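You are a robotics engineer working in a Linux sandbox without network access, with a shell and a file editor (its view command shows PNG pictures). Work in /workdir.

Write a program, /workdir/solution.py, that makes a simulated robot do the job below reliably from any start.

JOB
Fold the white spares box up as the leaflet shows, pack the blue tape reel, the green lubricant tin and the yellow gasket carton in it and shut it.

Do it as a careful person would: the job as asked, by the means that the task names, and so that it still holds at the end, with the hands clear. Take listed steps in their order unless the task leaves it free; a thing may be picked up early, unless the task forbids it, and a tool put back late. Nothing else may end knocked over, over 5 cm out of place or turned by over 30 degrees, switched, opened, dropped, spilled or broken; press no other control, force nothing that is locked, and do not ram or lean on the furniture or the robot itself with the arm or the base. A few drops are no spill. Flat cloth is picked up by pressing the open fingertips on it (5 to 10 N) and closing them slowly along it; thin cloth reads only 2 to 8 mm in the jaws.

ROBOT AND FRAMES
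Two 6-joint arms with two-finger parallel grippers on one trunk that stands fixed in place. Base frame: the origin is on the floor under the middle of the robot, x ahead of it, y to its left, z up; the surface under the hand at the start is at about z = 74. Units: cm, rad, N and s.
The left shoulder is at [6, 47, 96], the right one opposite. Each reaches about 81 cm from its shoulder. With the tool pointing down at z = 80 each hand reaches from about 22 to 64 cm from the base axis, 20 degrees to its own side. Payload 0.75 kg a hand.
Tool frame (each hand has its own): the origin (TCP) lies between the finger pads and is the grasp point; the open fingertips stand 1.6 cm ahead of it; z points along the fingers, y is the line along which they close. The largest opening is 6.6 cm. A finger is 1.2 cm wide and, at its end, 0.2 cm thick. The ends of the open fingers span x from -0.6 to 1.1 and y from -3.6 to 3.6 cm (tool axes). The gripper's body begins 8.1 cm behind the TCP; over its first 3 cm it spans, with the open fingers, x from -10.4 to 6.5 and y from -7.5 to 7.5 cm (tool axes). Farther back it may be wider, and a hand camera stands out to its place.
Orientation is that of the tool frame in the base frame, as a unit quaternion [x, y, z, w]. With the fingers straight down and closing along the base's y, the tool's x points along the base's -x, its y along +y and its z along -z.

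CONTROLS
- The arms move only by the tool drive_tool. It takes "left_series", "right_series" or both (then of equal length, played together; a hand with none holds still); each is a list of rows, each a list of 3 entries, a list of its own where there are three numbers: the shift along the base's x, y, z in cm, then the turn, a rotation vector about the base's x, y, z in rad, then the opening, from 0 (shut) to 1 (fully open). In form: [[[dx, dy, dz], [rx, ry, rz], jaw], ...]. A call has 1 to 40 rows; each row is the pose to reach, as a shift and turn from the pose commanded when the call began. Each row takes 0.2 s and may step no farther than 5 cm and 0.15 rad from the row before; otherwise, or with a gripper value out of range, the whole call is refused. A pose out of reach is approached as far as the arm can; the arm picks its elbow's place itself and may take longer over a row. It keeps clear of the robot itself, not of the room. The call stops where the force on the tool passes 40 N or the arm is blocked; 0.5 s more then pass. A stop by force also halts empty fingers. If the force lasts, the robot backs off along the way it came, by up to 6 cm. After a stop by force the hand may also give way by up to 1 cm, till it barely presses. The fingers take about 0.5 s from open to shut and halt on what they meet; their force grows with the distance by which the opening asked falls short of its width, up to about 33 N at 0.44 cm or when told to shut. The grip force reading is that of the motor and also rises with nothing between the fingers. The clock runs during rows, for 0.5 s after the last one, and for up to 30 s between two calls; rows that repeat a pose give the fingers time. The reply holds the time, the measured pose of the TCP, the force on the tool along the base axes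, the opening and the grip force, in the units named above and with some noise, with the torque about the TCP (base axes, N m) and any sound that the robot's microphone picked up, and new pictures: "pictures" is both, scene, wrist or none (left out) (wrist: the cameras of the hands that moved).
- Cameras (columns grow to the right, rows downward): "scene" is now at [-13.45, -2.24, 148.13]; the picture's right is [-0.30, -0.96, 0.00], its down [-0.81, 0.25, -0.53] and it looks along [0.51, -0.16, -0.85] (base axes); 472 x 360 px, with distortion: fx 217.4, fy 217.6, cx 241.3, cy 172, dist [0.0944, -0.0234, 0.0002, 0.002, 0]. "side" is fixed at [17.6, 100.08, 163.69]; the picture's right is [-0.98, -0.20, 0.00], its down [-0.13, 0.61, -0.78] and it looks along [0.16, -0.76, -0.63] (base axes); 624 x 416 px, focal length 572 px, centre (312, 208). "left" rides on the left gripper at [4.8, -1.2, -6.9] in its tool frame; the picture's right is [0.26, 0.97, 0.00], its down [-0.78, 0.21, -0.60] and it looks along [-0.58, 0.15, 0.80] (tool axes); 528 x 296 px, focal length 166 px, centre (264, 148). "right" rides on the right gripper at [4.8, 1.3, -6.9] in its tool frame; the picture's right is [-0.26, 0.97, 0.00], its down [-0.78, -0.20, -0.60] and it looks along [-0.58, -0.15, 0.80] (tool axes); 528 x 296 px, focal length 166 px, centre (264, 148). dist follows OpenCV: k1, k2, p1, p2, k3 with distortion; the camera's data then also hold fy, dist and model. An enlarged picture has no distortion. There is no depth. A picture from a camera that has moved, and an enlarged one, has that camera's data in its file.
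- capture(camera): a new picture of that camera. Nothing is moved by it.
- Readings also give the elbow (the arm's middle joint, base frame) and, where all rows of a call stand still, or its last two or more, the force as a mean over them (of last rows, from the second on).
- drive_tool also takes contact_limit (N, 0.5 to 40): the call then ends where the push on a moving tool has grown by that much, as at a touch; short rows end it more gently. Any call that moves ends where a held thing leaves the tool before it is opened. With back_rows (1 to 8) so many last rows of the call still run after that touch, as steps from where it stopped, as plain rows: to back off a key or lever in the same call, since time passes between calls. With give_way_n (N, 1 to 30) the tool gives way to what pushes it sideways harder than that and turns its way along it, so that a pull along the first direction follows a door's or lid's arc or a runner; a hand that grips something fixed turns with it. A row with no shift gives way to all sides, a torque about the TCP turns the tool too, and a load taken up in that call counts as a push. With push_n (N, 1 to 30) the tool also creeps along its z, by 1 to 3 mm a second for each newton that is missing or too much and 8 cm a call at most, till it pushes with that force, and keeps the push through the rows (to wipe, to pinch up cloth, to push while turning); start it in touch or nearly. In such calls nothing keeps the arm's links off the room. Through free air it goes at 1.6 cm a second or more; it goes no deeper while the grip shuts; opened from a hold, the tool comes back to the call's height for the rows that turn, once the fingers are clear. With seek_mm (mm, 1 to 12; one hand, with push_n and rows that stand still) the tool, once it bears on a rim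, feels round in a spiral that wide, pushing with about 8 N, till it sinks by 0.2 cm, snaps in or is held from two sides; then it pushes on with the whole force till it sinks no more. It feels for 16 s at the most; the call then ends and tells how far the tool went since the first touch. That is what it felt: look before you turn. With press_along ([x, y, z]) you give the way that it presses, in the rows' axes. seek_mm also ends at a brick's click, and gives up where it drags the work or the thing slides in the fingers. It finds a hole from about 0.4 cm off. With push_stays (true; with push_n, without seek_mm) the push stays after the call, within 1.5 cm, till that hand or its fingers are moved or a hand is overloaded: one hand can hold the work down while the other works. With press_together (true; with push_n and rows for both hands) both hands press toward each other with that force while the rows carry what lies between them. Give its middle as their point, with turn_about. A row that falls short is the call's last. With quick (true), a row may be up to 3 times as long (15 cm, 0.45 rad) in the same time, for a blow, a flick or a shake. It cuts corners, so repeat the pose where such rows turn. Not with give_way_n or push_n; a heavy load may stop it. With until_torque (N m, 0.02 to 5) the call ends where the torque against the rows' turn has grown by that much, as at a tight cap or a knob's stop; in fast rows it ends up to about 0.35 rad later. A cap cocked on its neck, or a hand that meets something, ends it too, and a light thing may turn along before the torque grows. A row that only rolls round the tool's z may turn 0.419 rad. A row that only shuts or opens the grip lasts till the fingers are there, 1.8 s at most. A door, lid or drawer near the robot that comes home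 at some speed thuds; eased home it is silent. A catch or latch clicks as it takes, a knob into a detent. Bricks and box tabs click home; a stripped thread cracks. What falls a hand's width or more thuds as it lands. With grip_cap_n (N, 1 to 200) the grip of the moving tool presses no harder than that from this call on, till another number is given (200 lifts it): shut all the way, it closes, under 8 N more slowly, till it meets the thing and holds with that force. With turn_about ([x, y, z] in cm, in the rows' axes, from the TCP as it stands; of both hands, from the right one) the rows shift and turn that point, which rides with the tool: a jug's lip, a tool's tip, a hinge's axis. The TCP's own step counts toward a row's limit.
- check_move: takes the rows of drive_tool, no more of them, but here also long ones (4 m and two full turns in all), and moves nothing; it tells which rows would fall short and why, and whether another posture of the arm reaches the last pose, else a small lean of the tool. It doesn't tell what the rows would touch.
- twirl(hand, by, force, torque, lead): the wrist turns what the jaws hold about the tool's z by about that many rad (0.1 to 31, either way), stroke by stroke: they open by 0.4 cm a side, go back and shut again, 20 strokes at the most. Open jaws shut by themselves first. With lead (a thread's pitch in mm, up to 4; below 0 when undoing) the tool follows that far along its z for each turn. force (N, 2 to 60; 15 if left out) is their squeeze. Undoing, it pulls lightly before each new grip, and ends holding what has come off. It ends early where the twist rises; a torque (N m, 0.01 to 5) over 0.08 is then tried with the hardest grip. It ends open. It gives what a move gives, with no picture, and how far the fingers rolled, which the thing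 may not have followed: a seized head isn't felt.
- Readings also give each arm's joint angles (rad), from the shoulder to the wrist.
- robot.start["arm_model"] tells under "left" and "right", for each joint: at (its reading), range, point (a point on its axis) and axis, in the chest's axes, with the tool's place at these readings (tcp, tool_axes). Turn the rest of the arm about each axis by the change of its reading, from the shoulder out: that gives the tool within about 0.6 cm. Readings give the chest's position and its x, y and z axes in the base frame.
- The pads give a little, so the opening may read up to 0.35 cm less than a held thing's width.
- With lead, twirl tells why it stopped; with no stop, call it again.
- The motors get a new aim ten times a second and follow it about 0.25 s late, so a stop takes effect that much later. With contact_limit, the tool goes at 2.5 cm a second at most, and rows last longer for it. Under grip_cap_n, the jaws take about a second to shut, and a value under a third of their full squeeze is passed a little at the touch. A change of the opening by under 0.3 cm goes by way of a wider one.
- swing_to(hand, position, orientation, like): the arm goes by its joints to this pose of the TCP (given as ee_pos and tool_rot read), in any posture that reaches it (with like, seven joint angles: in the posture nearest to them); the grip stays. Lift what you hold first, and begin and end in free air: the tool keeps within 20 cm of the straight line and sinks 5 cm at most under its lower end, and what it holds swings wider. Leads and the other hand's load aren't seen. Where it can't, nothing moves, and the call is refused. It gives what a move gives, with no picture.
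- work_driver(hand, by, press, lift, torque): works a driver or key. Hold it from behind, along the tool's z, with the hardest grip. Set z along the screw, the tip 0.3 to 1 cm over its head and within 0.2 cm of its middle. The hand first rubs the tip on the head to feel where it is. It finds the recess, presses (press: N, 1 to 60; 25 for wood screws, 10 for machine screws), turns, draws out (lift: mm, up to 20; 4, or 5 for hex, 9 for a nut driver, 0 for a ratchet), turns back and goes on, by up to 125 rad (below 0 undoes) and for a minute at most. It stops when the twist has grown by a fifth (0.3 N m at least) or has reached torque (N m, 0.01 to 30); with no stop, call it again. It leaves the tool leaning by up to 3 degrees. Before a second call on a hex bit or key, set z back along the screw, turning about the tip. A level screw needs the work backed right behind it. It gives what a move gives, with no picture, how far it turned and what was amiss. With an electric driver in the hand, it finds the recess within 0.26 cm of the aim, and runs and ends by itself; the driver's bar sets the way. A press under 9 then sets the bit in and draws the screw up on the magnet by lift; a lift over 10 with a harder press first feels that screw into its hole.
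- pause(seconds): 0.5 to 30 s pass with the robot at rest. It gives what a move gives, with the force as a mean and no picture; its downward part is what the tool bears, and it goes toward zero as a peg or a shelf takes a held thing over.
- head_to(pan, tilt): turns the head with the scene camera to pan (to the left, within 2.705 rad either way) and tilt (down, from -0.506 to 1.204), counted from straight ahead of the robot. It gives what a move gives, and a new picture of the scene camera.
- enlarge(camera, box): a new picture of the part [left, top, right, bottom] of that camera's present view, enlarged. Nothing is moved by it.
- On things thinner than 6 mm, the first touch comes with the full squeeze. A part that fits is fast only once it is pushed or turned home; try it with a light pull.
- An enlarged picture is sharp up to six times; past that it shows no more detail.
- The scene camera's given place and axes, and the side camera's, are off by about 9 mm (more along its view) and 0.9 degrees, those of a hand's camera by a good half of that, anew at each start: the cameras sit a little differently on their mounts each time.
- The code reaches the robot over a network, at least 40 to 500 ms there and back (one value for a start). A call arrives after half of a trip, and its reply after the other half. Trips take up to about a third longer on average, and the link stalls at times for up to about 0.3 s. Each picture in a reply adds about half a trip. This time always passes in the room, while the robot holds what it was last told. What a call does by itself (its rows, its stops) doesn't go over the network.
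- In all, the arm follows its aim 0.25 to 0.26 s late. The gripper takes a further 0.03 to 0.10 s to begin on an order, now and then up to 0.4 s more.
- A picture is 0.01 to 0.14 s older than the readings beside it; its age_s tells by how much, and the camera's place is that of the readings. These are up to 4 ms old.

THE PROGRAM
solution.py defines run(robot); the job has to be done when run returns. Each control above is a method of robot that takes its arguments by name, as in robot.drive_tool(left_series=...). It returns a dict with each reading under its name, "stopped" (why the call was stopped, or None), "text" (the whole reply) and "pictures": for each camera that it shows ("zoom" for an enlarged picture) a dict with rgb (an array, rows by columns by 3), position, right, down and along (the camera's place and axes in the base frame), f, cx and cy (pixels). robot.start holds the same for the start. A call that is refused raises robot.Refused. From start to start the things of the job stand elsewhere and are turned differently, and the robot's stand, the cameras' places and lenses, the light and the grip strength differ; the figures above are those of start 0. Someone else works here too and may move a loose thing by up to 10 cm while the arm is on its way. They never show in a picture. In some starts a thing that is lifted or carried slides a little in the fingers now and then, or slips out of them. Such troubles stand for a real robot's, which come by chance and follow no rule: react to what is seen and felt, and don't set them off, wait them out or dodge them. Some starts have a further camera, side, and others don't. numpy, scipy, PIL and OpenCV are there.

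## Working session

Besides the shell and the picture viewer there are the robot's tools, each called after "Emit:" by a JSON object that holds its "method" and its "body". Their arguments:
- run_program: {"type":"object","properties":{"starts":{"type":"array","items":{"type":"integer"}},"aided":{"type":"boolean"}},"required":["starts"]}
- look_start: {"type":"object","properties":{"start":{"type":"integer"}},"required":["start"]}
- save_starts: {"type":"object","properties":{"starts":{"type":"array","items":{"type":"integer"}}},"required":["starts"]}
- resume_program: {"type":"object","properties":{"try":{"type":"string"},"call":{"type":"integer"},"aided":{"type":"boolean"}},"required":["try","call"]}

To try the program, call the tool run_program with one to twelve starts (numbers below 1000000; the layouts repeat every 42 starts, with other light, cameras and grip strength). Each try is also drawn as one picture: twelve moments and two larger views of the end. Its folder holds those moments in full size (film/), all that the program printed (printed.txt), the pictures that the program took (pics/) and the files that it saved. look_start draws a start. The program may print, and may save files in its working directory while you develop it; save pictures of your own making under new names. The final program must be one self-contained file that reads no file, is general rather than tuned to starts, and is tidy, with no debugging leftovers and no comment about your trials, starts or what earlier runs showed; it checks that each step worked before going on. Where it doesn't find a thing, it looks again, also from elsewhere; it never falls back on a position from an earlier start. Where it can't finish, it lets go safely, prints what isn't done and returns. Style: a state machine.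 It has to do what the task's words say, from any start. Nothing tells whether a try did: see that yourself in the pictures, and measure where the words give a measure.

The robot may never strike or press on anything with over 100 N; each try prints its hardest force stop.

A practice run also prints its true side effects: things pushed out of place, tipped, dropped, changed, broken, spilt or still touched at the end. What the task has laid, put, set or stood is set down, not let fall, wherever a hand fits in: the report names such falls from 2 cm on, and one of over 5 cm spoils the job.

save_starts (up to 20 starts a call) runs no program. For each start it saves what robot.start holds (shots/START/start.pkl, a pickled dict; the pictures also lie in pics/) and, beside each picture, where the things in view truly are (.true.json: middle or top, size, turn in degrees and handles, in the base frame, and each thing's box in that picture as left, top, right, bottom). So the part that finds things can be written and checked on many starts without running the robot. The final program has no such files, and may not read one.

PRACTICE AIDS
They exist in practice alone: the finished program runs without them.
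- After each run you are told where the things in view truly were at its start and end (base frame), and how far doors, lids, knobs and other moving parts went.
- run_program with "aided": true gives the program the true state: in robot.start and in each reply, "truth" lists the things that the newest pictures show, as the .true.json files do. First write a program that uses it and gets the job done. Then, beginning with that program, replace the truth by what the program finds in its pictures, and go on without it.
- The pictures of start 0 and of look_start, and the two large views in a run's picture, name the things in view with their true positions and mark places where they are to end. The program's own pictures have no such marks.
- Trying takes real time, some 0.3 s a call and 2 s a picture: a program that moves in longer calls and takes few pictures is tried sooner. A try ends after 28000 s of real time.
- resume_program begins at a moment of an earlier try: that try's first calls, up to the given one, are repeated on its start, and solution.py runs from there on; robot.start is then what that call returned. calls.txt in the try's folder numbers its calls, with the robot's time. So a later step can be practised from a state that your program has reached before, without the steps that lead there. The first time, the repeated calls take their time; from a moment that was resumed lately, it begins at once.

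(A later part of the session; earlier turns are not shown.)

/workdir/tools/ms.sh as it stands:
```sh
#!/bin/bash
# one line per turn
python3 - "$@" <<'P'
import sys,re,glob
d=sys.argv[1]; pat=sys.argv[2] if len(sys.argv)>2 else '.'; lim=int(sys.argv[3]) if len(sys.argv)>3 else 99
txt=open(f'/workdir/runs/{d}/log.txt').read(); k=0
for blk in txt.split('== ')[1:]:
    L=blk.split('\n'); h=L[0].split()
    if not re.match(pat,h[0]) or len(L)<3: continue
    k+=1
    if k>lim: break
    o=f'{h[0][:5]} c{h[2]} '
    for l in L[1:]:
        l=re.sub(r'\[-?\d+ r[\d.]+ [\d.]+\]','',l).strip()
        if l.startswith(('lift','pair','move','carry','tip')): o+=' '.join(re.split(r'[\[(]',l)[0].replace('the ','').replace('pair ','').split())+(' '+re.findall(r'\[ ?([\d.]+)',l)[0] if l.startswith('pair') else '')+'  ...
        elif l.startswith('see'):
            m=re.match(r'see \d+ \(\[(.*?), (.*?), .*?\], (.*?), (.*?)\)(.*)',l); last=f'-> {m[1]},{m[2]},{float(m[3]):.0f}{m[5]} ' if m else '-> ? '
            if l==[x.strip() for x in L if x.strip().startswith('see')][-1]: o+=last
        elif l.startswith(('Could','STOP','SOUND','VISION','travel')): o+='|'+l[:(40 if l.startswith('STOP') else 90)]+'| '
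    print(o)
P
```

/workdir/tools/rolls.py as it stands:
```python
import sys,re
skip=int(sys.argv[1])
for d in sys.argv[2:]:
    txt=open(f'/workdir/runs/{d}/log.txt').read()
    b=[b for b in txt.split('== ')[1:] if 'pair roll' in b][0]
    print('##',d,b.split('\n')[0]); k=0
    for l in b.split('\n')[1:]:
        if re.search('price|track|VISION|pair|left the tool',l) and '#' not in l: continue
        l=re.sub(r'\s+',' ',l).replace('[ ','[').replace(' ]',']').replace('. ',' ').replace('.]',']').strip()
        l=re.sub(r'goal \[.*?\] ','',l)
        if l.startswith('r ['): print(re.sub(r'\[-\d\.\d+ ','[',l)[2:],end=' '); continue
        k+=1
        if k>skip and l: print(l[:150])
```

View /tmp/a.png

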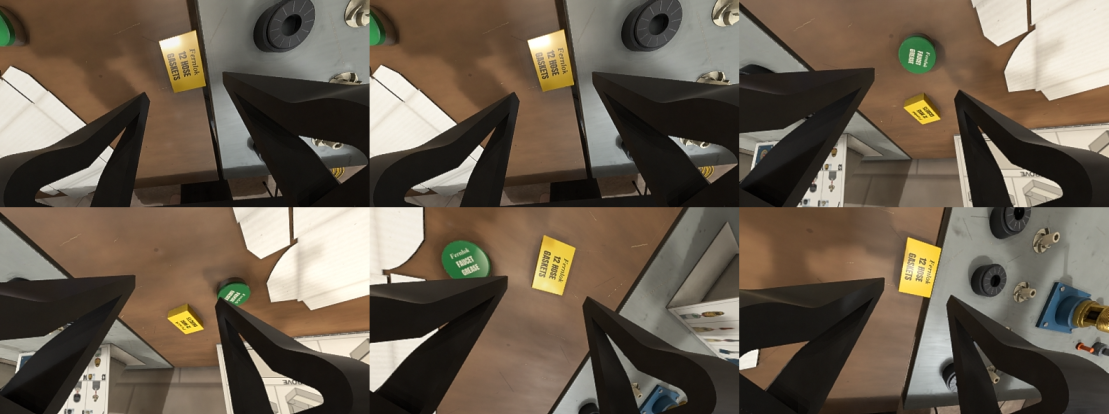

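```bash
cd /workdir; for s in 7 9 6 15 18 19 21 22 24; do echo -n "$s: "; python3 tools/rolls.py 6 092_start$s | sed -n 2,14p | grep -oE "t[0-9]+ [-0-9]+ [-0-9]+ [-0-9]+ \| s [-0-9.]+ [-0-9.]+" | awk '{if(NR==1) printf "s%.0f/%.0f ",$7,$8; if(NR==1||(NR>=4&&NR<=9)) printf "(%s %s %s) ",$2,$3,$4} END{print ""}'; done; grep -c "click" runs/092*/log.txt | tr '\n' ' '; echo; tools/ms.sh 092_start6 close 9 | cut -c1-260; awk '/== close/{k++} k==1' runs/092_start6/log.txt | grep -vE "price|track" | sed -E 's/\s+/ /g; s/goal \[[^]]*\]//; s/\[ /[/g; s/ ff .*//; s/\(\[([^]]*), 74\.[0-9]\], ([-0-9.]*), ([0-9]*)\)/\1,\2,t\3/' | cut -c1-135 | head -60
```

```text
7: s88/87 (42 23 12) (68 31 16) (79 36 18) (85 49 25) (85 82 27) (88 96 27) (88 97 42) 
9: s89/88 (43 27 10) (65 36 13) (76 42 15) (82 59 20) (83 86 22) (89 98 24) (90 98 30) 
6: s89/91 (38 22 14) (66 32 19) (76 38 22) (84 51 29) (80 82 30) (89 97 29) (90 98 40) 
15: s90/90 (43 23 14) (70 31 17) (81 35 19) (89 47 26) (89 76 30) (88 96 28) (90 96 45) 
18: s90/91 (42 23 14) (70 32 18) (78 39 22) (87 51 28) (84 87 30) (90 97 28) (91 99 39) 
19: s88/89 (43 25 11) (68 33 13) (77 39 15) (91 48 17) (90 77 21) (89 98 24) (89 98 42) 
21: s85/91 (43 19 17) (71 23 19) (79 31 26) (86 41 34) (82 77 37) (87 91 35) (89 98 41) 
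22: s84/90 (40 26 9) (64 37 12) (74 45 15) (79 64 20) (80 90 21) (87 93 34) (91 98 33) 
24: s92/90 (41 22 13) (66 28 16) (79 33 18) (91 42 21) (91 79 26) (88 97 26) (88 98 42) 
runs/092_start13/log.txt:0 runs/092_start14/log.txt:0 runs/092_start15/log.txt:1 runs/092_start17/log.txt:0 runs/092_start18/log.txt:1 runs/092_start19/log.txt:1 runs/092_start21/log.txt:1 runs/092_start22/log.txt:1 runs/092_start24/log.txt:1 runs/092_start6/log.txt:1 runs/092_start7/log.txt:1 runs/092_start9/log.txt:1 
close c1058 shut lid left 1.5 |travel via 1 0.1 -0.2| |STOP 1106 stopped in row 3 (right hand):| |Could not shut the lid: it took too much force to tuck the flap in| |travel via 1 0.1 -0.2| -> 35.9,4.2,-7 top 94 inner 86 back 66 lid 45 flap 49 |VISION err [ 0.
close c1116 shut lid left 1.2 |Could not shut the lid: the finger did not get behind the back wall| |travel via 1 0.0 -0.3| -> 35.9,3.9,-7 earBR 90 back 54 lid 45 wingR 98 flap 49 |VISION err [ 0.1 -0.  -0.2  0. ] {'lid': -3, 'top': -14, 'inner': 14} 5s| 
close c1150 shut lid left 1.2 |STOP 1182 stopped in row 3 (left hand): | |STOP 1190 stopped in row 6 (left hand): | |Could not shut the lid: it took too much force to tuck the flap in| |travel via 1 0.2 -0.1| -> 36.1,1.8,-9 back 53 lid 45 flap 48 |VISION err [
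close c1200 shut lid left 1.3 |Could not shut the lid: the finger did not get behind the back wall| |travel via 1 -0.3 -0.6| -> 36.2,1.4,-10 back 54 lid 45 flap 48 |VISION err [ 0.1 -0.1 -0.2  0. ] {'top': -13, 'inner': 13} 2s| 
close c1237 shut lid left 1.4 |STOP 1269 stopped in row 3 (left hand): | |STOP 1276 stopped in row 6 (left hand): | |Could not shut the lid: it took too much force to tuck the flap in| |travel via 1 0.1 -0.2| -> 36.5,-0.3,-11 back 54 lid 45 flap 48 |VISION err
close c1286 shut lid left 1.5 |Could not shut the lid: the finger did not get behind the back wall| |travel via 1 -0.2 -0.5| -> 36.6,-0.8,-13 earBR 91 back 55 lid 47 flap 48 |VISION err [ 0.1 -0.1 -0.2  0. ] {'wingL': 3, 'back': -3, 'top': -14, 'inner': 14} 4s
close c1323 shut lid left 1.5 |STOP 1374 stopped in row 2 (right hand):| |Could not shut the lid: it took too much force to tuck the flap in| |travel via 1 0.6 0.3| -> 38.4,3.0,-9 back 67 lid 45 flap 49 |VISION err [ 0.1  0.  -0.2  0. ] {'lid': -4, 'back': -12
close c1384 shut lid left 1. |STOP 1436 stopped in row 3 (right hand):| |Could not shut the lid: it took too much force to tuck the flap in| |travel via 1 0.4 0.1| -> 39.6,7.4,-9 back 66 lid 46 flap 49 |VISION err [ 0.1  0.1 -0.3  0. ] {'lid': -4, 'back': -10,
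close c1446 shut lid left 0.8 |Could not shut the lid: the finger did not get behind the back wall| |travel via 1 -0.0 -0.3| 
== close call 1058 t 2246 real 1939 spot [35. 0.7 -6.9 0. ]
 pair shut the lid left [1.5 0.7 0.8 6.2] [0 1 0] hold [0. -5.2 4.9] [0. 0.59 -0.81] 0
 travel via 1 0.1 -0.2
[12.5 11.7] [12.4 11.6] [12.4 11.6] [-1. -0. -4.] see 1070 35.2, 0.7,-7.0,t1 lid 2 flap 49
[8.8 13.1] [8.6 13.4] [8.6 13.4] [-3. 4. 1.] see 1072 35.2, 0.7,-7.0,t1 lid 4 flap 49
[5.6 13.4] [5.6 13.4] [5.6 13.4] [-4. 4. 1.] see 1074 35.2, 0.7,-7.0,t1 lid 5 flap 49
[4.3 12.8] [4.1 12.8] [4.1 12.8] [-3. 4. 2.] see 1076 35.2, 0.7,-7.0,t1 back 91 lid 12 flap 49
[3. 11.9] [3.1 11.9] [4.6 10.5] [-3. 4. 3.] see 1078 35.2, 0.7,-7.0,t1 back 91 lid 21 flap 49
[1.9 10.4] [1.9 10.5] [6.8 6.1] [0. 0. 4.] see 1080 35.2, 0.7,-7.0,t0 top 82 inner 97 back 91 lid 34 flap 48
[1.8 8.1] [1.9 8.3] [6.8 3.9] [1. -0. 6.] see 1082 35.2, 0.7,-7.0,t0 back 91 lid 48 flap 48
 l [-0. 1.52 7.33] [-0.01 6.42 2.95]  F [-4. 4. 3.] w 6.58
 see 1085 35.2, 0.7,-7.0,t0 back 91 lid 58 flap 48
 l [-0.03 1.09 6.62] [-0.01 5.98 2.21]  F [-2. 2. 5.] w 6.59
 see 1087 35.2, 0.7,-7.0,t0 back 91 lid 68 flap 48
 l [-0.1 1.28 6.22] [-0.11 6.18 1.83]  F [4. -2. -0.] w 6.58
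 r [0.02 -6.37 6.83]  F [-2. -4. 3.] w 0.0
 see 1093 35.2, 0.6,-7.0,t0 back 90 lid 71 flap 52
 l [-0.19 1.29 6.26] [-0.19 6.18 1.86]  F [3. -3. -4.] w 6.59
 r [0.13 -5.94 6.5 ]  F [-3. -6. 2.] w 0.0
 see 1095 35.2, 0.9,-6.0,t0 back 86 lid 76 flap 55
 l [0.04 1.5 6.08] [0.05 6.47 1.71]  F [2. -0. -3.] w 6.62
 r [0.06 -5.51 6.21]  F [-2. -7. 3.] w 0.0
 see 1097 35.4, 1.3,-7.0,t0 back 85 lid 78 flap 60
 l [0.39 1.61 6.32] [0.35 6.56 1.92]  F [5. 1. -4.] w 6.62
 r [0.25 -5.01 6.12]  F [-3. -10. 2.] w 0.0
 see 1099 35.6, 1.9,-7.0,t0 back 85 lid 77 flap 76
 l [0.2 1.45 6.31] [0.17 6.36 1.87]  F [6. 1. -4.] w 6.62
 r [0.23 -5.11 6.21]  F [-3. -10. 3.] w 0.0
 see 1101 35.6, 2.2,-7.0,t0 back 85 lid 77 flap 80
 l [0.35 1.5 6.22] [0.31 6.38 1.75]  F [2. 7. 5.] w 6.62
 r [0.27 -4.92 6.18]  F [-4. -21. 19.] w 0.0
 see 1103 35.7, 2.6,-7.0,t0 back 85 lid 77 flap 83
 l [0.6 1.36 6.26] [0.55 6.26 1.8 ]  F [2. 8. 6.] w 6.62
 r [0.47 -5.06 6.05]  F [-7. -25. 24.] w 0.0
 see 1105 35.9, 2.9,-7.0,t0 top 90 inner 89 back 85 lid 77 flap 83
 STOP 1106 stopped in row 3 (right hand): the force on the tool passed its limit at 42 N (the readings are from after the
Could not shut the lid: it took too much force to tuck the flap in
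 travel via 1 0.1 -0.2
 see 1116 35.9, 4.2,-7.0,t0 top 94 inner 86 back 66 lid 45 flap 49
 VISION err [0.1 -0. -0.1 0. ] {'back': -12, 'top': -14, 'inner': 13} 4s
```

```bash
cd /workdir; ls; wc -l src/*.py; cat src/steps.py
```

```text
build.sh
cache
pics
runs
shots
solution.py
src
start0
tools
   239 src/arm.py
    42 src/base0.py
   174 src/calib.py
   120 src/dbg.py
    33 src/exp0.py
     3 src/exp_halt.py
    90 src/exp_lift.py
    15 src/exp_roll.py
   175 src/find.py
    17 src/geom0.py
    52 src/head.py
   429 src/job.py
    27 src/kin0.py
   644 src/steps.py
    91 src/track.py
   340 src/vision.py
   233 src/work.py
  2724 total


# ---------------------------------------------------------------- the folds
PIN_FORCE, PINCH_FORCE, HOLD_FORCE, PRISE_FORCE = 24.0, 15.0, 20.0, 8.0
FEED = 0.22                      # the share of a crease's force that is pushed with before it is felt
UPRIGHT = 92                     # a side wall that is left at this angle stays about square
CREASE_STIFFNESS = 0.035        # N cm for each degree of spring and each cm of crease


def spring(angle, rest=0.0):
    """By how many degrees a crease springs back from this angle."""
    return float(np.clip(angle - rest, 0, 7.6 + 0.39 * angle))


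class Flap:
    """A panel to fold: the middle of its crease, the way out from there, its length and width, and its parent's normal."""

    def __init__(self, name, crease, out, length, width, up=UP):
        self.name, self.out, self.length, self.width, self.up = name, out, length, width, up
        self.crease, self.along = np.array([*crease, CARD / 2][:3]), np.cross(up, out)

    def normal(self, angle):
        """The way in which its outer face is pushed to fold it."""
        return self.up * np.cos(np.radians(angle)) - self.out * np.sin(np.radians(angle))

    def face(self, angle, radius, offset=0.0, off=0.0):
        """A point of its outer face, or `off` that face."""
        return self.crease + offset * self.along + radius * self.normal(angle - 90) - (CARD / 2 + off) * self.normal(angle)

    def angle_at(self, point, off=0.0):
        """The angle at which the point lies so far off its outer face."""
        x, y = (point - self.crease) @ self.out, (point - self.crease) @ self.up
        return (np.degrees(np.arctan2(y, x) + np.arcsin(min((CARD / 2 + off) / np.hypot(x, y), 1))) + 90) % 360 - 90

    def push(self, angle, rest, radius):
        return self.normal(angle) * spring(angle, rest) * CREASE_STIFFNESS * self.width / radius


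SIDES = [Flap('sideL', (-9.15, 0), -U, 4.37, 11.1), Flap('sideR', (9.15, 0), U, 4.37, 11.1)]
WINGS = [Flap('wingL', (-8.7, 16.7), -U, 3.55, 9.5), Flap('wingR', (8.7, 16.7), U, 3.55, 9.5)]
FRONT = Flap('inner', (0, -10.86), -V, 4.06, 17.6)
CREASED, HALF_ROLLED, ROLLED = ({'front': wall, 'top': top, 'inner': inner} for wall, top, inner in ((22, 24, 13), (52, 55, 30), (89, 80, 99)))
SHUT = {'back': 87, 'lid': 92, 'flap': 86}


def on_front(wall, top, inner, radius):
    """A point of the inner panel's outer face, with the front's three creases at these angles."""
    return folded({'front': wall, 'top': top, 'inner': inner}, 'inner', 0, -10.88 - radius, 0)


def pressing(slope, force):
    return force * FRONT.normal(slope)


class Folder(Bench):
    """The folds. Each one first plans and yields its cost, so that it can be priced, and is carried out when it is run on."""

    def approach(self, arm, pose, width, back, near=0.9):
        """Brings the hand from afar to a pose, by way of the one `back`."""
        self.travel(arm, arm.posture(*self.pose(*back)), width)
        self.go(arm, (pose[0] + near * unit(back[0] - pose[0]), pose[1]), step=2)
        self.rig.settle(arm)
        if np.linalg.norm(arm.tip - arm.forward(arm.goal)[0]) > 0.9:
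            raise Failed(f'the {arm.hand} hand does not get to its place')
        self.go(arm, pose)

    def lift(self, flap, offsets=(0, 2, -2)):
        """Bends a flap that lies flat up a little: one finger pins the card, the other grips the flap's edge and rises."""
        opening = min(flap.length + 2.5, OPENING)
        tilt, top = -np.degrees(0.39 / opening), 30
        options = []
        for offset in offsets:
            pin = flap.crease + offset * flap.along - (opening - flap.length - 0.6) * flap.out + CARD / 2 * UP
            for arm, side, sway in product((self.left, self.right), (1, -1), (0, 7, -7)):
                first, last = (finger_at(pin, straddle(flap.out, t, side, sway), -side, w) for t, w in ((tilt, opening), (top, opening - 1)))
                options.append((0.1 * abs(offset) + 0.5 * abs(sway), arm, [raised(first, 6), first, last], (pin, side, sway)))
        cost, arm, poses, (pin, side, sway), _ = self.only(self.rank(options, self.box.outline()), 'lift the ' + flap.name)
        yield cost
        print('   lift', flap.name, arm.hand, round(cost, 1), pin, side, sway)  #dev
        self.outcomes = [{flap.name: 12}]
        self.attempts[flap.name] += 1

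        def pivot(moves, asked, **options):
            return self.trace(arm, [finger_at(pin, straddle(flap.out, t, side, sway), -side, w) for t, w in moves], asked, **options)

        self.park(self.other(arm))
        self.approach(arm, poses[1], opening, poses[0])
        self.bear(arm, -PIN_FORCE * UP)
        self.log(arm)  #dev
        for _ in range(4):
            drop = (self.tip(arm, -side) - self.tip(arm, side))[2]
            if 0.28 < drop < 0.39:
                break
            tilt += np.clip((drop - 0.33) * 14, -2.5, 2.5)
            pivot([(tilt, opening)], opening)
        self.log(arm)  #dev
        self.rig.grip(arm, 0, hold=0, grip_cap_n=PINCH_FORCE)
        self.log(arm)  #dev
        pin[:2], arm.pushing = self.tip(arm, -side)[:2], -side
        pivot([(t, arm.width) for t in np.linspace(tilt, 0, 10)], 0)
        self.log(arm)  #dev
        for tilt, less in ((8, 0), (19, 0), (top, 4)):
            arm.push = self.box.R @ ((less - PIN_FORCE) * UP)
            pivot([(tilt, arm.width - 0.05)], 0, step=0.6)
            self.log(arm); self.peek(flap.crease, 8)  #dev
            if arm.width < flap.length - 0.6:
                break
        self.rig.anchor(arm)
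        pin[:2] = self.tip(arm, -side)[:2]
        pivot([(tilt, w) for w in np.linspace(arm.width, OPENING, 4)[1:]], np.linspace(arm.width, OPENING, 4)[1:], pushes=-4 * UP)
        self.leave(arm)

    def only(self, ranked, what):
        if not ranked:
            raise NoWay(f'no hand can reach to {what}')
        return ranked[0]

    def pair(self, options, width, holds_of, card, what, together=None):
        """The best way to work with one hand while the other one holds the card down on one of the places."""
        holds, solved, best = {}, {}, (self.too_dear,)
        for cost, arm, poses, choice, path in self.rank(options, card, 6):
            other, order = self.other(arm), poses[:together]
            if other not in holds:
                holds[other] = holds_of(other, card)
            for number, (hold_cost, hold, opening, finger) in enumerate(holds[other]):
                if cost + hold_cost > best[0]:
                    break
                least = 2.0 - 0.5 * np.log(best[0] - cost - hold_cost)
                tight = next((i for i, pose in enumerate(order) if hand_gap(pose, width, hold[1], opening) < least), None)
                if tight is not None:
                    order.insert(0, order.pop(tight))
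                    continue
                if (other, number) not in solved:
                    solved[other, number] = self.arm_cost(other, hold)
                more, postures = solved[other, number]
                if cost + hold_cost + more < best[0]:
                    gap = min(self.arm_gap(arm, q, width, postures[1], opening) for q in path[:together])
                    total = cost + hold_cost + more + np.exp((2.0 - gap) / 0.5)
                    if total < best[0]:
                        best = (total, arm, poses, choice, (hold, opening, finger), cost, hold_cost + more, gap)
        if len(best) == 1:
            raise NoWay(f'the two hands cannot reach to {what}')
        yield best[0]
        print('   pair', what, best[1].hand, np.round([best[0], *best[5:]], 1), np.round(best[3], 2), 'hold', best[4][0][1][0], best[4][0][1][1][:, 2], best[4][1])  #dev
        return best[1:5]

    def holds_on(self, places):
        return lambda arm, card: self.holds(arm, places, card)

    def holds(self, arm, places, card):
        """The ways to set both fingertips down side by side around one of the places: (cost, poses, opening)."""
        options, standing = [], card[card[:, 2] > self.box.origin[2] + 0.9]
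        for cost, place in places:
            reach = self.box.R.T @ unit((self.box.world(place) - arm.points[0]) * [1, 1, 0])
            for slant, swing, side in product((10, 22, 32, 42), np.linspace(-1.2, 1.2, 7), (1, -1)):
                toward = turn(UP * swing) @ reach
                pose = (place + 0.15 * UP, axes(lean(slant, toward), side * toward))
                for width in (5.0, 3.0, 1.0):
                    if block_gap(standing, self.pose(*pose), finger_blocks(width)) > 0.6:
                        options.append((cost + (slant / 45) ** 2 + 0.4 * (5 - width) + self.hand_cost([pose], card),
                                        [back_off(raised(pose, 3), 4), pose], width, 0))
                        break
        return sorted(options, key=lambda o: o[0])

    def hold(self, arm, poses, width, finger, against):
        """Presses the card onto the table, and a little against the way in which it will be pushed."""
        self.approach(arm, poses[1], width, poses[0])
        self.bear(arm, -HOLD_FORCE * UP - against, finger)

    def sweep(self, arm, flap, end, R, radius, offset=0.0, finger=0, width=OPENING, stride=16):
        """Pushes a panel round its crease, each stride from where the fingertip has got to; returns the angle reached."""
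        def off(angle):
            return 0.0 if finger else 0.55 * abs(flap.normal(angle) @ R[:, 0]) + 0.2 * abs(flap.normal(angle) @ R[:, 1])

        rest, arm.pushing, share = self.box.angles[flap.name], finger, FEED
        angle = flap.angle_at(self.tip(arm, finger))
        for _ in range(40):
            tip = self.tip(arm, finger)
            out = np.linalg.norm(np.cross(tip - flap.crease, flap.along))
            print(f'[{flap.angle_at(tip, off(angle)):.0f} r{out:.1f} {share:.1f}]', end='')  #dev
            if out > flap.length + 0.3:
                break
            gain, angle = flap.angle_at(tip, off(angle)) - angle, flap.angle_at(tip, off(angle))
            if angle > end - 3:
                self.rig.take(self.robot.pause(seconds=5))
                self.log(arm); self.peek(flap.crease)  #dev
                break
            share = np.clip(share + 0.006 * (0.8 * (aim - angle + gain) - gain), 0.1, 1.6) if _ else share
            aim = angle + np.clip(0.6 * (end - angle), 5, stride)
            self.rig.anchor(arm)
            if self.trace(arm, [finger_at(flap.face(aim, radius, offset, off(aim)), R, finger, width)], width, share * flap.push(aim, rest, radius)):
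                break
        self.rig.anchor(arm)
        back = [finger_at(flap.face(a, radius, offset, off(a)), R, finger, width) for a in np.linspace(angle, 0.5 * angle, 5)[1:]]
        if out < flap.length + 0.3:
            self.trace(arm, back, pushes=np.outer([0.5, 0.2, 0, 0], share * flap.push(angle, rest, radius)), step=1.5)
        return angle

    def prise(self, arm, flap, R, finger, offset):
        """Pushes a slanted fingertip against the edge of a flat flap and leads it up; tells whether the edge stayed on it."""
        def beside(height):
            return finger_at(np.r_[(edge + 1.2 * flap.out)[:2], height], R, finger)

        edge = flap.face(0, flap.length, offset)
        self.go(arm, beside(0.1))
        self.bear(arm, -6 * UP, finger)
        self.rig.anchor(arm)
        self.trace(arm, [finger_at(np.r_[edge[:2], self.tip(arm, finger)[2]], R, finger)], pushes=-3 * UP - PRISE_FORCE * flap.out, step=0.5)
        miss = self.tip(arm, finger) - edge
        print(f'   prise in {miss @ flap.out:.1f} z{miss[2]:.1f}', end='')  #dev
        for angle in (6, 12, 18, 26):
            self.rig.anchor(arm)
            self.trace(arm, [finger_at(flap.face(angle, flap.length, offset) + miss, R, finger)],
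                       pushes=PRISE_FORCE * flap.normal(angle + 90) + UP, step=0.5)
            stayed = np.linalg.norm(np.cross(self.tip(arm, finger) - miss - flap.crease, flap.along)) > flap.length - 0.7
            print(f' {angle}:{np.linalg.norm(np.cross(self.tip(arm, finger) - miss - flap.crease, flap.along)) - flap.length:.1f},{flap.angle_at(self.tip(arm, finger) - miss):.0f}', end='')  #dev
            if not stayed:
                break
        print()  #dev
        self.rig.anchor(arm)
        self.go(arm, beside(self.tip(arm, finger)[2] + 0.2), push=np.zeros(3))
        self.rig.settle(arm, 0.3, 2)
        return stayed

    def fold(self, flap, angle, places, width=OPENING, offsets=(0, 2, -2)):
        """Prises a flap off the table, scoops it up with one finger and pushes it over to this angle."""
        start, slant, radius = max(self.box.angles[flap.name], 8), 45, flap.length - 1.1

        def stroke(offset, side, swing):
            R = straddle(flap.out, -slant, side, 0, swing)
            points = [flap.face(a, flap.length, offset) + 1.1 * R[:, 2] for a in np.linspace(min(start, 90 - slant), 90 - slant, 4)]
            points[0][2] = max(points[0][2], 0.3)
            entry = np.r_[(flap.face(min(start, 90 - slant), flap.length, offset) + flap.out)[:2], points[0][2]]
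            return ([finger_at(p, R, side) for p in [entry + 5 * UP, entry] + points]
                    + [finger_at(flap.face(a, radius, offset), R, side, width) for a in (90, angle)])

        options = [(0.1 * abs(offset) + (swing / 20) ** 2, arm, [stroke(offset, side, swing)[i] for i in (0, 1, 5, 6, 7)], (offset, side, swing))
                   for offset, arm, side, swing in product(offsets, (self.left, self.right), (1, -1), (0, 15, -15, 30, -30))]
        card = np.vstack([self.box.outline(**{flap.name: a}) for a in (start, 90, angle)])
        arm, _, (offset, side, swing), hold = yield from self.pair(options, width, self.holds_on(places), card, 'fold the ' + flap.name)
        other, poses = self.other(arm), stroke(offset, side, swing)
        self.outcomes = [{flap.name: 0.6 * angle, **{ear: -38 for ear in HINGES if PANELS[ear][0] == flap.name}}]
        self.attempts[flap.name] += 1
        self.park(arm)
        self.hold(other, *hold, -3 * flap.out)
        self.approach(arm, poses[1], OPENING, poses[0])
        if start < 11:
            any(self.prise(arm, flap, poses[0][1], side, offset) for _ in range(3))
            self.go(arm, poses[1])
        arm.pushing = side
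        self.trace(arm, poses[2:6], pushes=FEED * np.array([flap.push(a, start, radius) for a in np.linspace(start, 90 - slant, 4)]))
        self.sweep(arm, flap, angle, poses[0][1], radius, offset, side, width)
        self.leave(arm)
        self.leave(other)

    def fold_side(self, flap):
        places = [(0.05 * (6 + u), flap.out * u + v * V + CARD * UP) for u in (-5, -2.5, 0) for v in (-3, 0, 3)]
< truncated lines 286-424 >
...UP
        stops = [(1, place, 45, OPENING, 0 * V) for place in (low - V + 6 * UP, low - V, low + 0.9 * V)]
        stops += [(1, on_front(wall, top, 20, radius), 45, width, pressing(wall + top + 20, force))
                  for wall, top, radius, width, force in ((5, 5, 2.7, OPENING, 1), (20, 10, 1.8, OPENING, 2), (42, 12, 1.0, 4.8, 3), (45, 30, 1.1, 4.8, 6),
                                                          (45, 50, 1.3, 4.8, 6), (45, 68, 1.6, 4.8, 5))]
        stops += [(1, on_front(30, 25, 15, 2.7), 45, OPENING, 0 * V)]
        arm, _ = yield from self.stroke(-V, stops, holds, (4, -4, 5.5, -5.5), 'crease the front wall', [CREASED], (5, 8))
        self.leave(arm)
        self.leave(self.other(arm))

    def roll(self):
        """Pushes the front wall up, rolls its inner panel over the ears and pinches the two together."""
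        def on_wall(angle, radius):
            return folded({'front': angle}, 'front', 0, -5.91 - radius, 0)

        wall = self.box.angles['front']
        low = on_wall(wall, 3.4) * [1, 1, 0] + max(0.4, on_wall(wall, 3.4)[2] - 0.5) * UP
        entry = low - 3 * V
        stops = [(1, place, 45, OPENING, 0 * V) for place in (entry + 6 * UP - 3 * V, entry, low)]
        stops += [(1, on_wall(angle, 3.3), 45, OPENING, pressing(angle, 2)) for angle in (max(wall, 35), 60, 84)]
        stops += [(1, on_wall(45, 3.0), 45, OPENING, 0 * V), (1, np.array([0, -17.5, 3.5]), 45, OPENING, 0 * V)]
        top, inner = np.clip([self.box.angles['top'], self.box.angles['inner']], (15, 5), (38, 26))
        stops += [(-1, on_front(30, top, inner, 3.0) - 1.2 * V, 50, 3.0, 0 * V)]
        for wall, more, width, force in ((42, 0, 3.0, 1), (55, 2, 3.6, 2), (66, 6, 4.2, 3), (74, 13, 4.4, 3)):
            stops.append((-1, on_front(wall, top + more, inner + more, 3.1), 50, width, pressing(wall + top + inner + 2 * more, force)))
        for angles, height, on, down in (((77, 54, 36), 2.6, 0.5, 3), ((78, 72, 40), 2.4, 0, 4), ((84, 88, 42), 2.2, 0, 4), ((87, 95, 48), 1.8, 0.5, 5)):
            place = on_front(*angles, 3.1)
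            span = place - on_wall(angles[0], height)
            stops.append((-1, place, max(10, np.degrees(np.arctan2(span[2], span[1]))), np.linalg.norm(span), np.array([0, on, -down])))
        stops += [(-1, np.array([0, v, w]), slant, width, -down * UP) for v, w, slant, width, down in
                  ((-3.4, 1.45, 0, 2.65, 3), (-3.5, 1.2, -18, 3.5, 3), (-5.1, 1.6, -18, 1.9, 6))]
        places = [(0.6 * v + 0.3 * abs(u + 3), np.array([u, v, CARD])) for u in (-3, -1.5, 0) for v in (1, 2.2, 3.4)]
        arm, pose = yield from self.stroke(-V, stops, self.holds_on(places), (-3,), 'roll the front wall', [HALF_ROLLED, ROLLED], (5, 16, 13),
                                           (0, -6, 6), 17, blocked=0.8)
        self.rig.anchor(arm)
        self.rig.follow(arm, [arm.goal], push=np.zeros(3))
        self.leave(self.other(arm), 10)
        self.park(self.other(arm))
        for stop in stops[17:19]:
            self.rig.anchor(arm)
            self.trace(arm, [pose(stop)], stop[3], stop[4], hold=1)
            self.log(arm); self.peek((0, -6, 3), 12)  #dev
        self.latch(arm, pose)
        self.rig.anchor(arm)
        self.rig.follow(arm, [arm.goal], push=np.zeros(3), width=OPENING, hold=2)
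        self.leave(arm)

    def latch(self, arm, pose):
        self.bear(arm, -6 * UP)
        self.rig.grip(arm, 0, hold=12, grip_cap_n=200)
        self.log(arm); self.peek((0, -6, 3), 12)  #dev
        self.rig.anchor(arm)
        self.bear(arm, -15 * UP, hold=2)
        self.log(arm); self.peek((0, -6, 3), 12)  #dev
        clicks = self.rig.clicks
        for force in (14, 9, 6):
            self.rig.grip(arm, 0, hold=3, grip_cap_n=force)
            self.log(arm); self.peek((0, -6, 3), 12)  #dev
            if self.rig.clicks > clicks:
                break

    def shut(self):
        """One hand pushes the lid over and backs the box; the other holds the front wall, then tucks the flap in behind it."""
        def holds(arm, card):
            options = []
            for slant, swing, side in product((36, 44), (0, 0.25, -0.25), (1, -1)):
                toward = turn(UP * swing) @ V
                pose = (np.array([0, -5.2, 4.9]), axes(lean(slant, toward), side * toward))
                options.append((10 * swing ** 2 + self.hand_cost([pose], card), [back_off(raised(pose, 3), 4), pose], 0, 0))
            return sorted(options, key=lambda o: o[0])

        def pushing(total, radius, force, width=0.0, off=0.0):
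            total = max(total, back + bent)
            wall = min(90, total - bent)
            push = force * turn(U * np.radians(total)) @ UP - 0.4 * force * UP * (total > 90)
            return -1, folded({'back': wall, 'lid': total - wall}, 'lid', 0, 10.22 + radius, -off), 42, width, push

        def backing(lid, gap=0.0):
            rise = np.radians(90 - lid)
            return -1, np.array([0, 1.25 + gap, 4.45 + (4.66 - gap) * np.tan(rise) + CARD / 2 / np.cos(rise)]), 42, OPENING, -1.0 * V - 2.0 * UP

        def tucking(lid, angle, radius, off=0.0):
            F = turn(U * np.radians(90 + lid))
            flap = Flap('flap', folded({'back': 90, 'lid': lid}, 'lid', 0, 21.0), F @ V, 3.45, 16.4, F @ UP)
            off += 0.5 * abs(flap.normal(angle) @ R[:, 0])
            return (flap.face(angle, radius, 0, off), R), FEED * flap.push(angle, rest, radius)

        def lid_angle():
            return 90 - np.degrees(np.arctan2(max(self.tip(arm, finger)[2] for finger in (1, -1)) - 4.55, 4.6))

        def tuck(lid, angle, radius):
            self.box.origin += self.box.R @ V * max(0, self.tip(arm)[1] - was)
            self.rig.anchor(other)
            self.rig.anchor(arm)
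            if self.together((other, *tucking(lid, angle, radius)), (arm, pose(backing(lid)), backing(lid)[4])):
                raise Failed('it took too much force to tuck the flap in')
            self.log(arm); self.log(other); self.peek((0, 0, 3), 14)  #dev

        back, bent, rest = (self.box.angles[name] for name in ('back', 'lid', 'flap'))
        first = pushing(0, 8.8, 0, 0, 1.8)
        stops = [(-1, first[1] + 5 * unit(V + UP), *first[2:]), first, pushing(62, 9, 0.5, 0, 0.3), pushing(78, 9, 1), pushing(93, 9, 1.5),
                 pushing(102, 8.5, 2), pushing(112, 8, 2, 2), pushing(125, 7.2, 2, OPENING), backing(50, 0.5), backing(58), backing(68)]
        arm, pose = yield from self.stroke(V, stops, holds, (0,), 'shut the lid', [SHUT, {'back': 55, 'lid': 45}], (4, 8), (0, 8, -8), last=9, back=90, lid=80)
        other = self.other(arm)
        R = self.box.R.T @ other.forward(other.goal)[1]
        self.rig.anchor(other)
        self.go(other, (self.tip(other) + 0.6 * UP - 0.3 * V, None), (np.array([0, -10.5, 8.0]), R), push=np.zeros(3))
        for stop in stops[9:]:
            if lid_angle() < 46:
                raise Failed('the finger did not get behind the back wall')
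            self.rig.anchor(arm)
            self.trace(arm, [pose(stop)], stop[3], stop[4])
            self.log(arm); self.peek((0, 0, 3), 14)  #dev
        self.go(other, tucking(68, rest, 2.9, 2.5)[0], tucking(68, rest, 2.9, 0.6)[0])
        self.rig.settle(other)
        was = self.tip(arm)[1]
        for angle, radius in (((2 * rest + 90) / 3, 2.8), ((rest + 180) / 3, 2.7), (92, 2.6), (102, 2.5), (102, 2.5)):
            tuck(68, angle, radius)
        for angle in (102, 102, 102, 104, 107, 110, 114):
            lid = lid_angle() + 5
            tuck(lid, angle, min(2.4, 10.78 * np.cos(np.radians(lid)) - 0.6))
            if lid_angle() > 75.5:
                break
        self.rig.anchor(other)
        self.go(other, (self.tip(other) - 2 * V + 0.3 * UP, None), push=np.zeros(3))
        self.peek((0, 0, 3), 14)  #dev
        for _ in range(6):
            if arm.force[2] < 16:
                self.rig.anchor(arm)
                self.trace(arm, [pose(backing(min(lid_angle() + 9, 91), 0.2))], OPENING, -4 * UP)
                self.log(arm); self.peek((0, 0, 3), 14)  #dev
        self.leave(other)
        self.leave(arm)

    def wall_grasps(self):
        """The ways to grip a standing wall over its top edge: (cost, pose with the tray flat on the table)."""
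        for (name, su), v, finger, tilt in product((('sideL', -1), ('sideR', 1)), (2.5, 0, -2), (1, -1), (0, 0.3, -0.3, 0.55, -0.55)):
            if self.box.angles[name] > 55 and self.box.angles['front'] < 85:
                F, t = panel_frames({name: UPRIGHT if 74 < self.box.angles[name] < 100 else self.box.angles[name]})[name]
                z = F @ [-su * np.cos(tilt), np.sin(tilt), 0]
                yield (0.15 * abs(v - 2.5) + 2 * tilt ** 2,
                       (F @ [su * 11.2, v, CARD / 2] + t, np.c_[np.cross(finger * F[:, 2], z), finger * F[:, 2], z]))
        if self.box.angles['front'] > 85:
            for u, finger, sway in product((0, 4, -4), (1, -1), (0, 15, -15, 30, -30)):
                yield 0.1 * abs(u) + (sway / 25) ** 2, (np.array([u, -5.58, 2.0]), straddle(V, 0, finger, sway))

    def held_at(self, grasp, spot, ahead=0.0, height=0.0):
        """Where a grasp on the tray is with the box at this spot; the hand may tilt `ahead` of the tray."""
        F, t = panel_frames({'tilt': spot[3]})['base']
        there = self.box.at(*spot)
        return (self.box.local(there.world(F @ grasp[0] + t)) + height * UP,
                self.box.R.T @ there.R @ turn(-U * np.radians(spot[3] + ahead)) @ grasp[1])

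    def take_wall(self, ways, what):
        """Grips a wall so that the box can be led along one of the ways: (cost, [(spot, ahead), ...])."""
        options = [(cost + more, arm, [back_off(self.held_at(grasp, self.box.spot), 5), self.held_at(grasp, self.box.spot)]
                    + [self.held_at(grasp, *stop) for stop in way], (grasp, way))
                   for (cost, grasp), arm, (more, way) in product(self.wall_grasps(), (self.left, self.right), ways)]
        cost, arm, poses, (grasp, way), _ = self.only(self.rank(options, np.zeros((1, 3))), what)
        yield cost
        print('   ', what, arm.hand, round(cost, 1), grasp[0], grasp[1][:, 2], way[-1])  #dev
        self.park(self.other(arm))
        self.approach(arm, poses[1], 3.0, poses[0], near=3)
        self.rig.grip(arm, 0, grip_cap_n=200)
        self.log(arm)  #dev
        return arm, grasp, way

    def let_go(self, arm, grasp, tilt):
        """Takes the box's place from the hand that holds it, and leaves it."""
        self.rig.settle(arm, 0.2, 2)
        self.log(arm)  #dev
        F, t = panel_frames({'tilt': tilt})['base']
        across = arm.R @ grasp[1].T @ U
        self.box.R = turn(UP * np.arctan2(across[1], across[0]))
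        self.box.origin[:2] = (arm.tip - self.box.R @ (F @ grasp[0] + t))[:2]
        self.box.angles['tilt'] = tilt
        self.rig.grip(arm, 4.0)
        self.rig.move(arm, (arm.tip - 4.5 * arm.R[:, 2], None), step=2, push=np.zeros(3))

    def carry(self, spot):
        """Takes the box by a wall and slides it toward this spot, as far as one grip allows."""
        was = self.box.spot
        change = spot - was
        change[2] = (change[2] + 180) % 360 - 180

        def way(part, bend):
            return [(was + p * change * [1, 1, 1, 0] + [bend * np.sin(np.pi * p / part), 0, 0, min(1.0, 2 * p) * change[3]], 0, 0.5)
                    for p in np.linspace(0, part, 5)]

        ways = {(part, bend): 12 * (1 - part) - 0.2 * bend + min(10, self.card_cost(*(self.box.at(*s[0]) for s in way(part, bend)[1:-1])))
                for part, bend in product((1, 0.75, 0.5), (0, -3))}
        best = [min(((part, 0), (part, -3)), key=ways.get) for part in (1, 0.75, 0.5)]
        arm, grasp, stops = yield from self.take_wall([(ways[key], way(*key)) for key in best], 'carry the box')
        stopped = self.go(arm, *[self.held_at(grasp, *stop) for stop in stops], self.held_at(grasp, stops[-1][0]), step=1.5)
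        if stopped:
            self.rig.anchor(arm)
        self.let_go(arm, grasp, stops[-1][0][3])

    def raise_back(self):
        """Tips the tray over its back crease till the back wall is square to it; the box then rests on its lid."""
        def tipped(tilt, ahead=0.0):
            return np.r_[self.box.spot[:3], tilt], ahead

        slid = self.box.at(*self.box.world(3 * V)[:2], self.box.spot[2])
        way = [tipped(43, 17), tipped(70, 20), tipped(92, -2), tipped(50)]
        arm, grasp, _ = yield from self.take_wall([(self.card_cost(slid), way)], 'tip the box')
        self.outcomes = [{'back': 43}] + [HALF_ROLLED] * (not self.fixed)
        self.go(arm, self.held_at(grasp, *tipped(0), 0.3), step=1.5)
        for tilt, ahead, down, on in ((18, 12, 0, 0), (38, 20, 1, 0), (58, 28, 3, 0), (72, 18, 9, 2), (86, 4, 10, 2)):
            self.rig.anchor(arm)
            self.go(arm, self.held_at(grasp, *tipped(tilt, ahead)), push=self.box.R @ (on * V - down * UP), step=1.5)
            self.log(arm); self.peek((0, 8, 4))  #dev
        for _ in range(5):
            if arm.width < 1.0:
                break
            self.rig.anchor(arm)
            self.go(arm, (self.tip(arm) + V, self.held_at(grasp, *tipped(90))[1]))
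            self.log(arm); self.peek((0, 8, 4))  #dev
        self.rig.take(self.robot.pause(seconds=4))
        self.rig.anchor(arm)
        self.go(arm, self.held_at(grasp, *tipped(75, 8)), push=np.zeros(3), step=1.5)
        self.go(arm, self.held_at(grasp, *tipped(50)), step=1.5)
        self.box.angles['back'] = 50
        self.let_go(arm, grasp, 50)

    def drag(self, spot):
        """Slides the blank, pressing on its base, so that its middle comes to this spot."""
        way = self.box.R.T @ np.r_[spot[:2] - self.box.origin[:2], 0]
        options = []
        for arm, u, slant, roll in product((self.left, self.right), (0, 4, -4), (0, 12, 24), np.radians(np.arange(0, 360, 45))):
            place = np.array([u, 3, CARD + 0.1])
            reach = self.box.R.T @ unit((self.box.world(place) - arm.points[0]) * [1, 1, 0])
            pose = (place, axes(lean(slant, reach), turn(UP * roll) @ reach))
            options.append((0.3 * abs(u) + (slant / 20) ** 2, arm, [raised(pose, 6), pose, (place + way, pose[1])], None))
        cost, arm, poses, _, _ = self.only(self.rank(options, self.box.outline()), 'slide the blank')
        yield cost
        self.park(self.other(arm))
        self.approach(arm, poses[1], 0, poses[0])
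        self.rig.bear(arm, -12 * UP)
        self.log(arm)  #dev
        way = self.box.R @ way
        start, goal = arm.tip, arm.tip + way
        for _ in range(20):
            left = (goal - arm.tip) * [1, 1, 0]
            if left @ unit(way) < 0.8:
                break
            self.rig.move(arm, (arm.tip + left * min(1, 4 / np.linalg.norm(left)), None), step=0.8, push=3 * unit(way) - 12 * UP)
        self.box.origin[:2] += (arm.tip - start)[:2]
        self.leave(arm)
```

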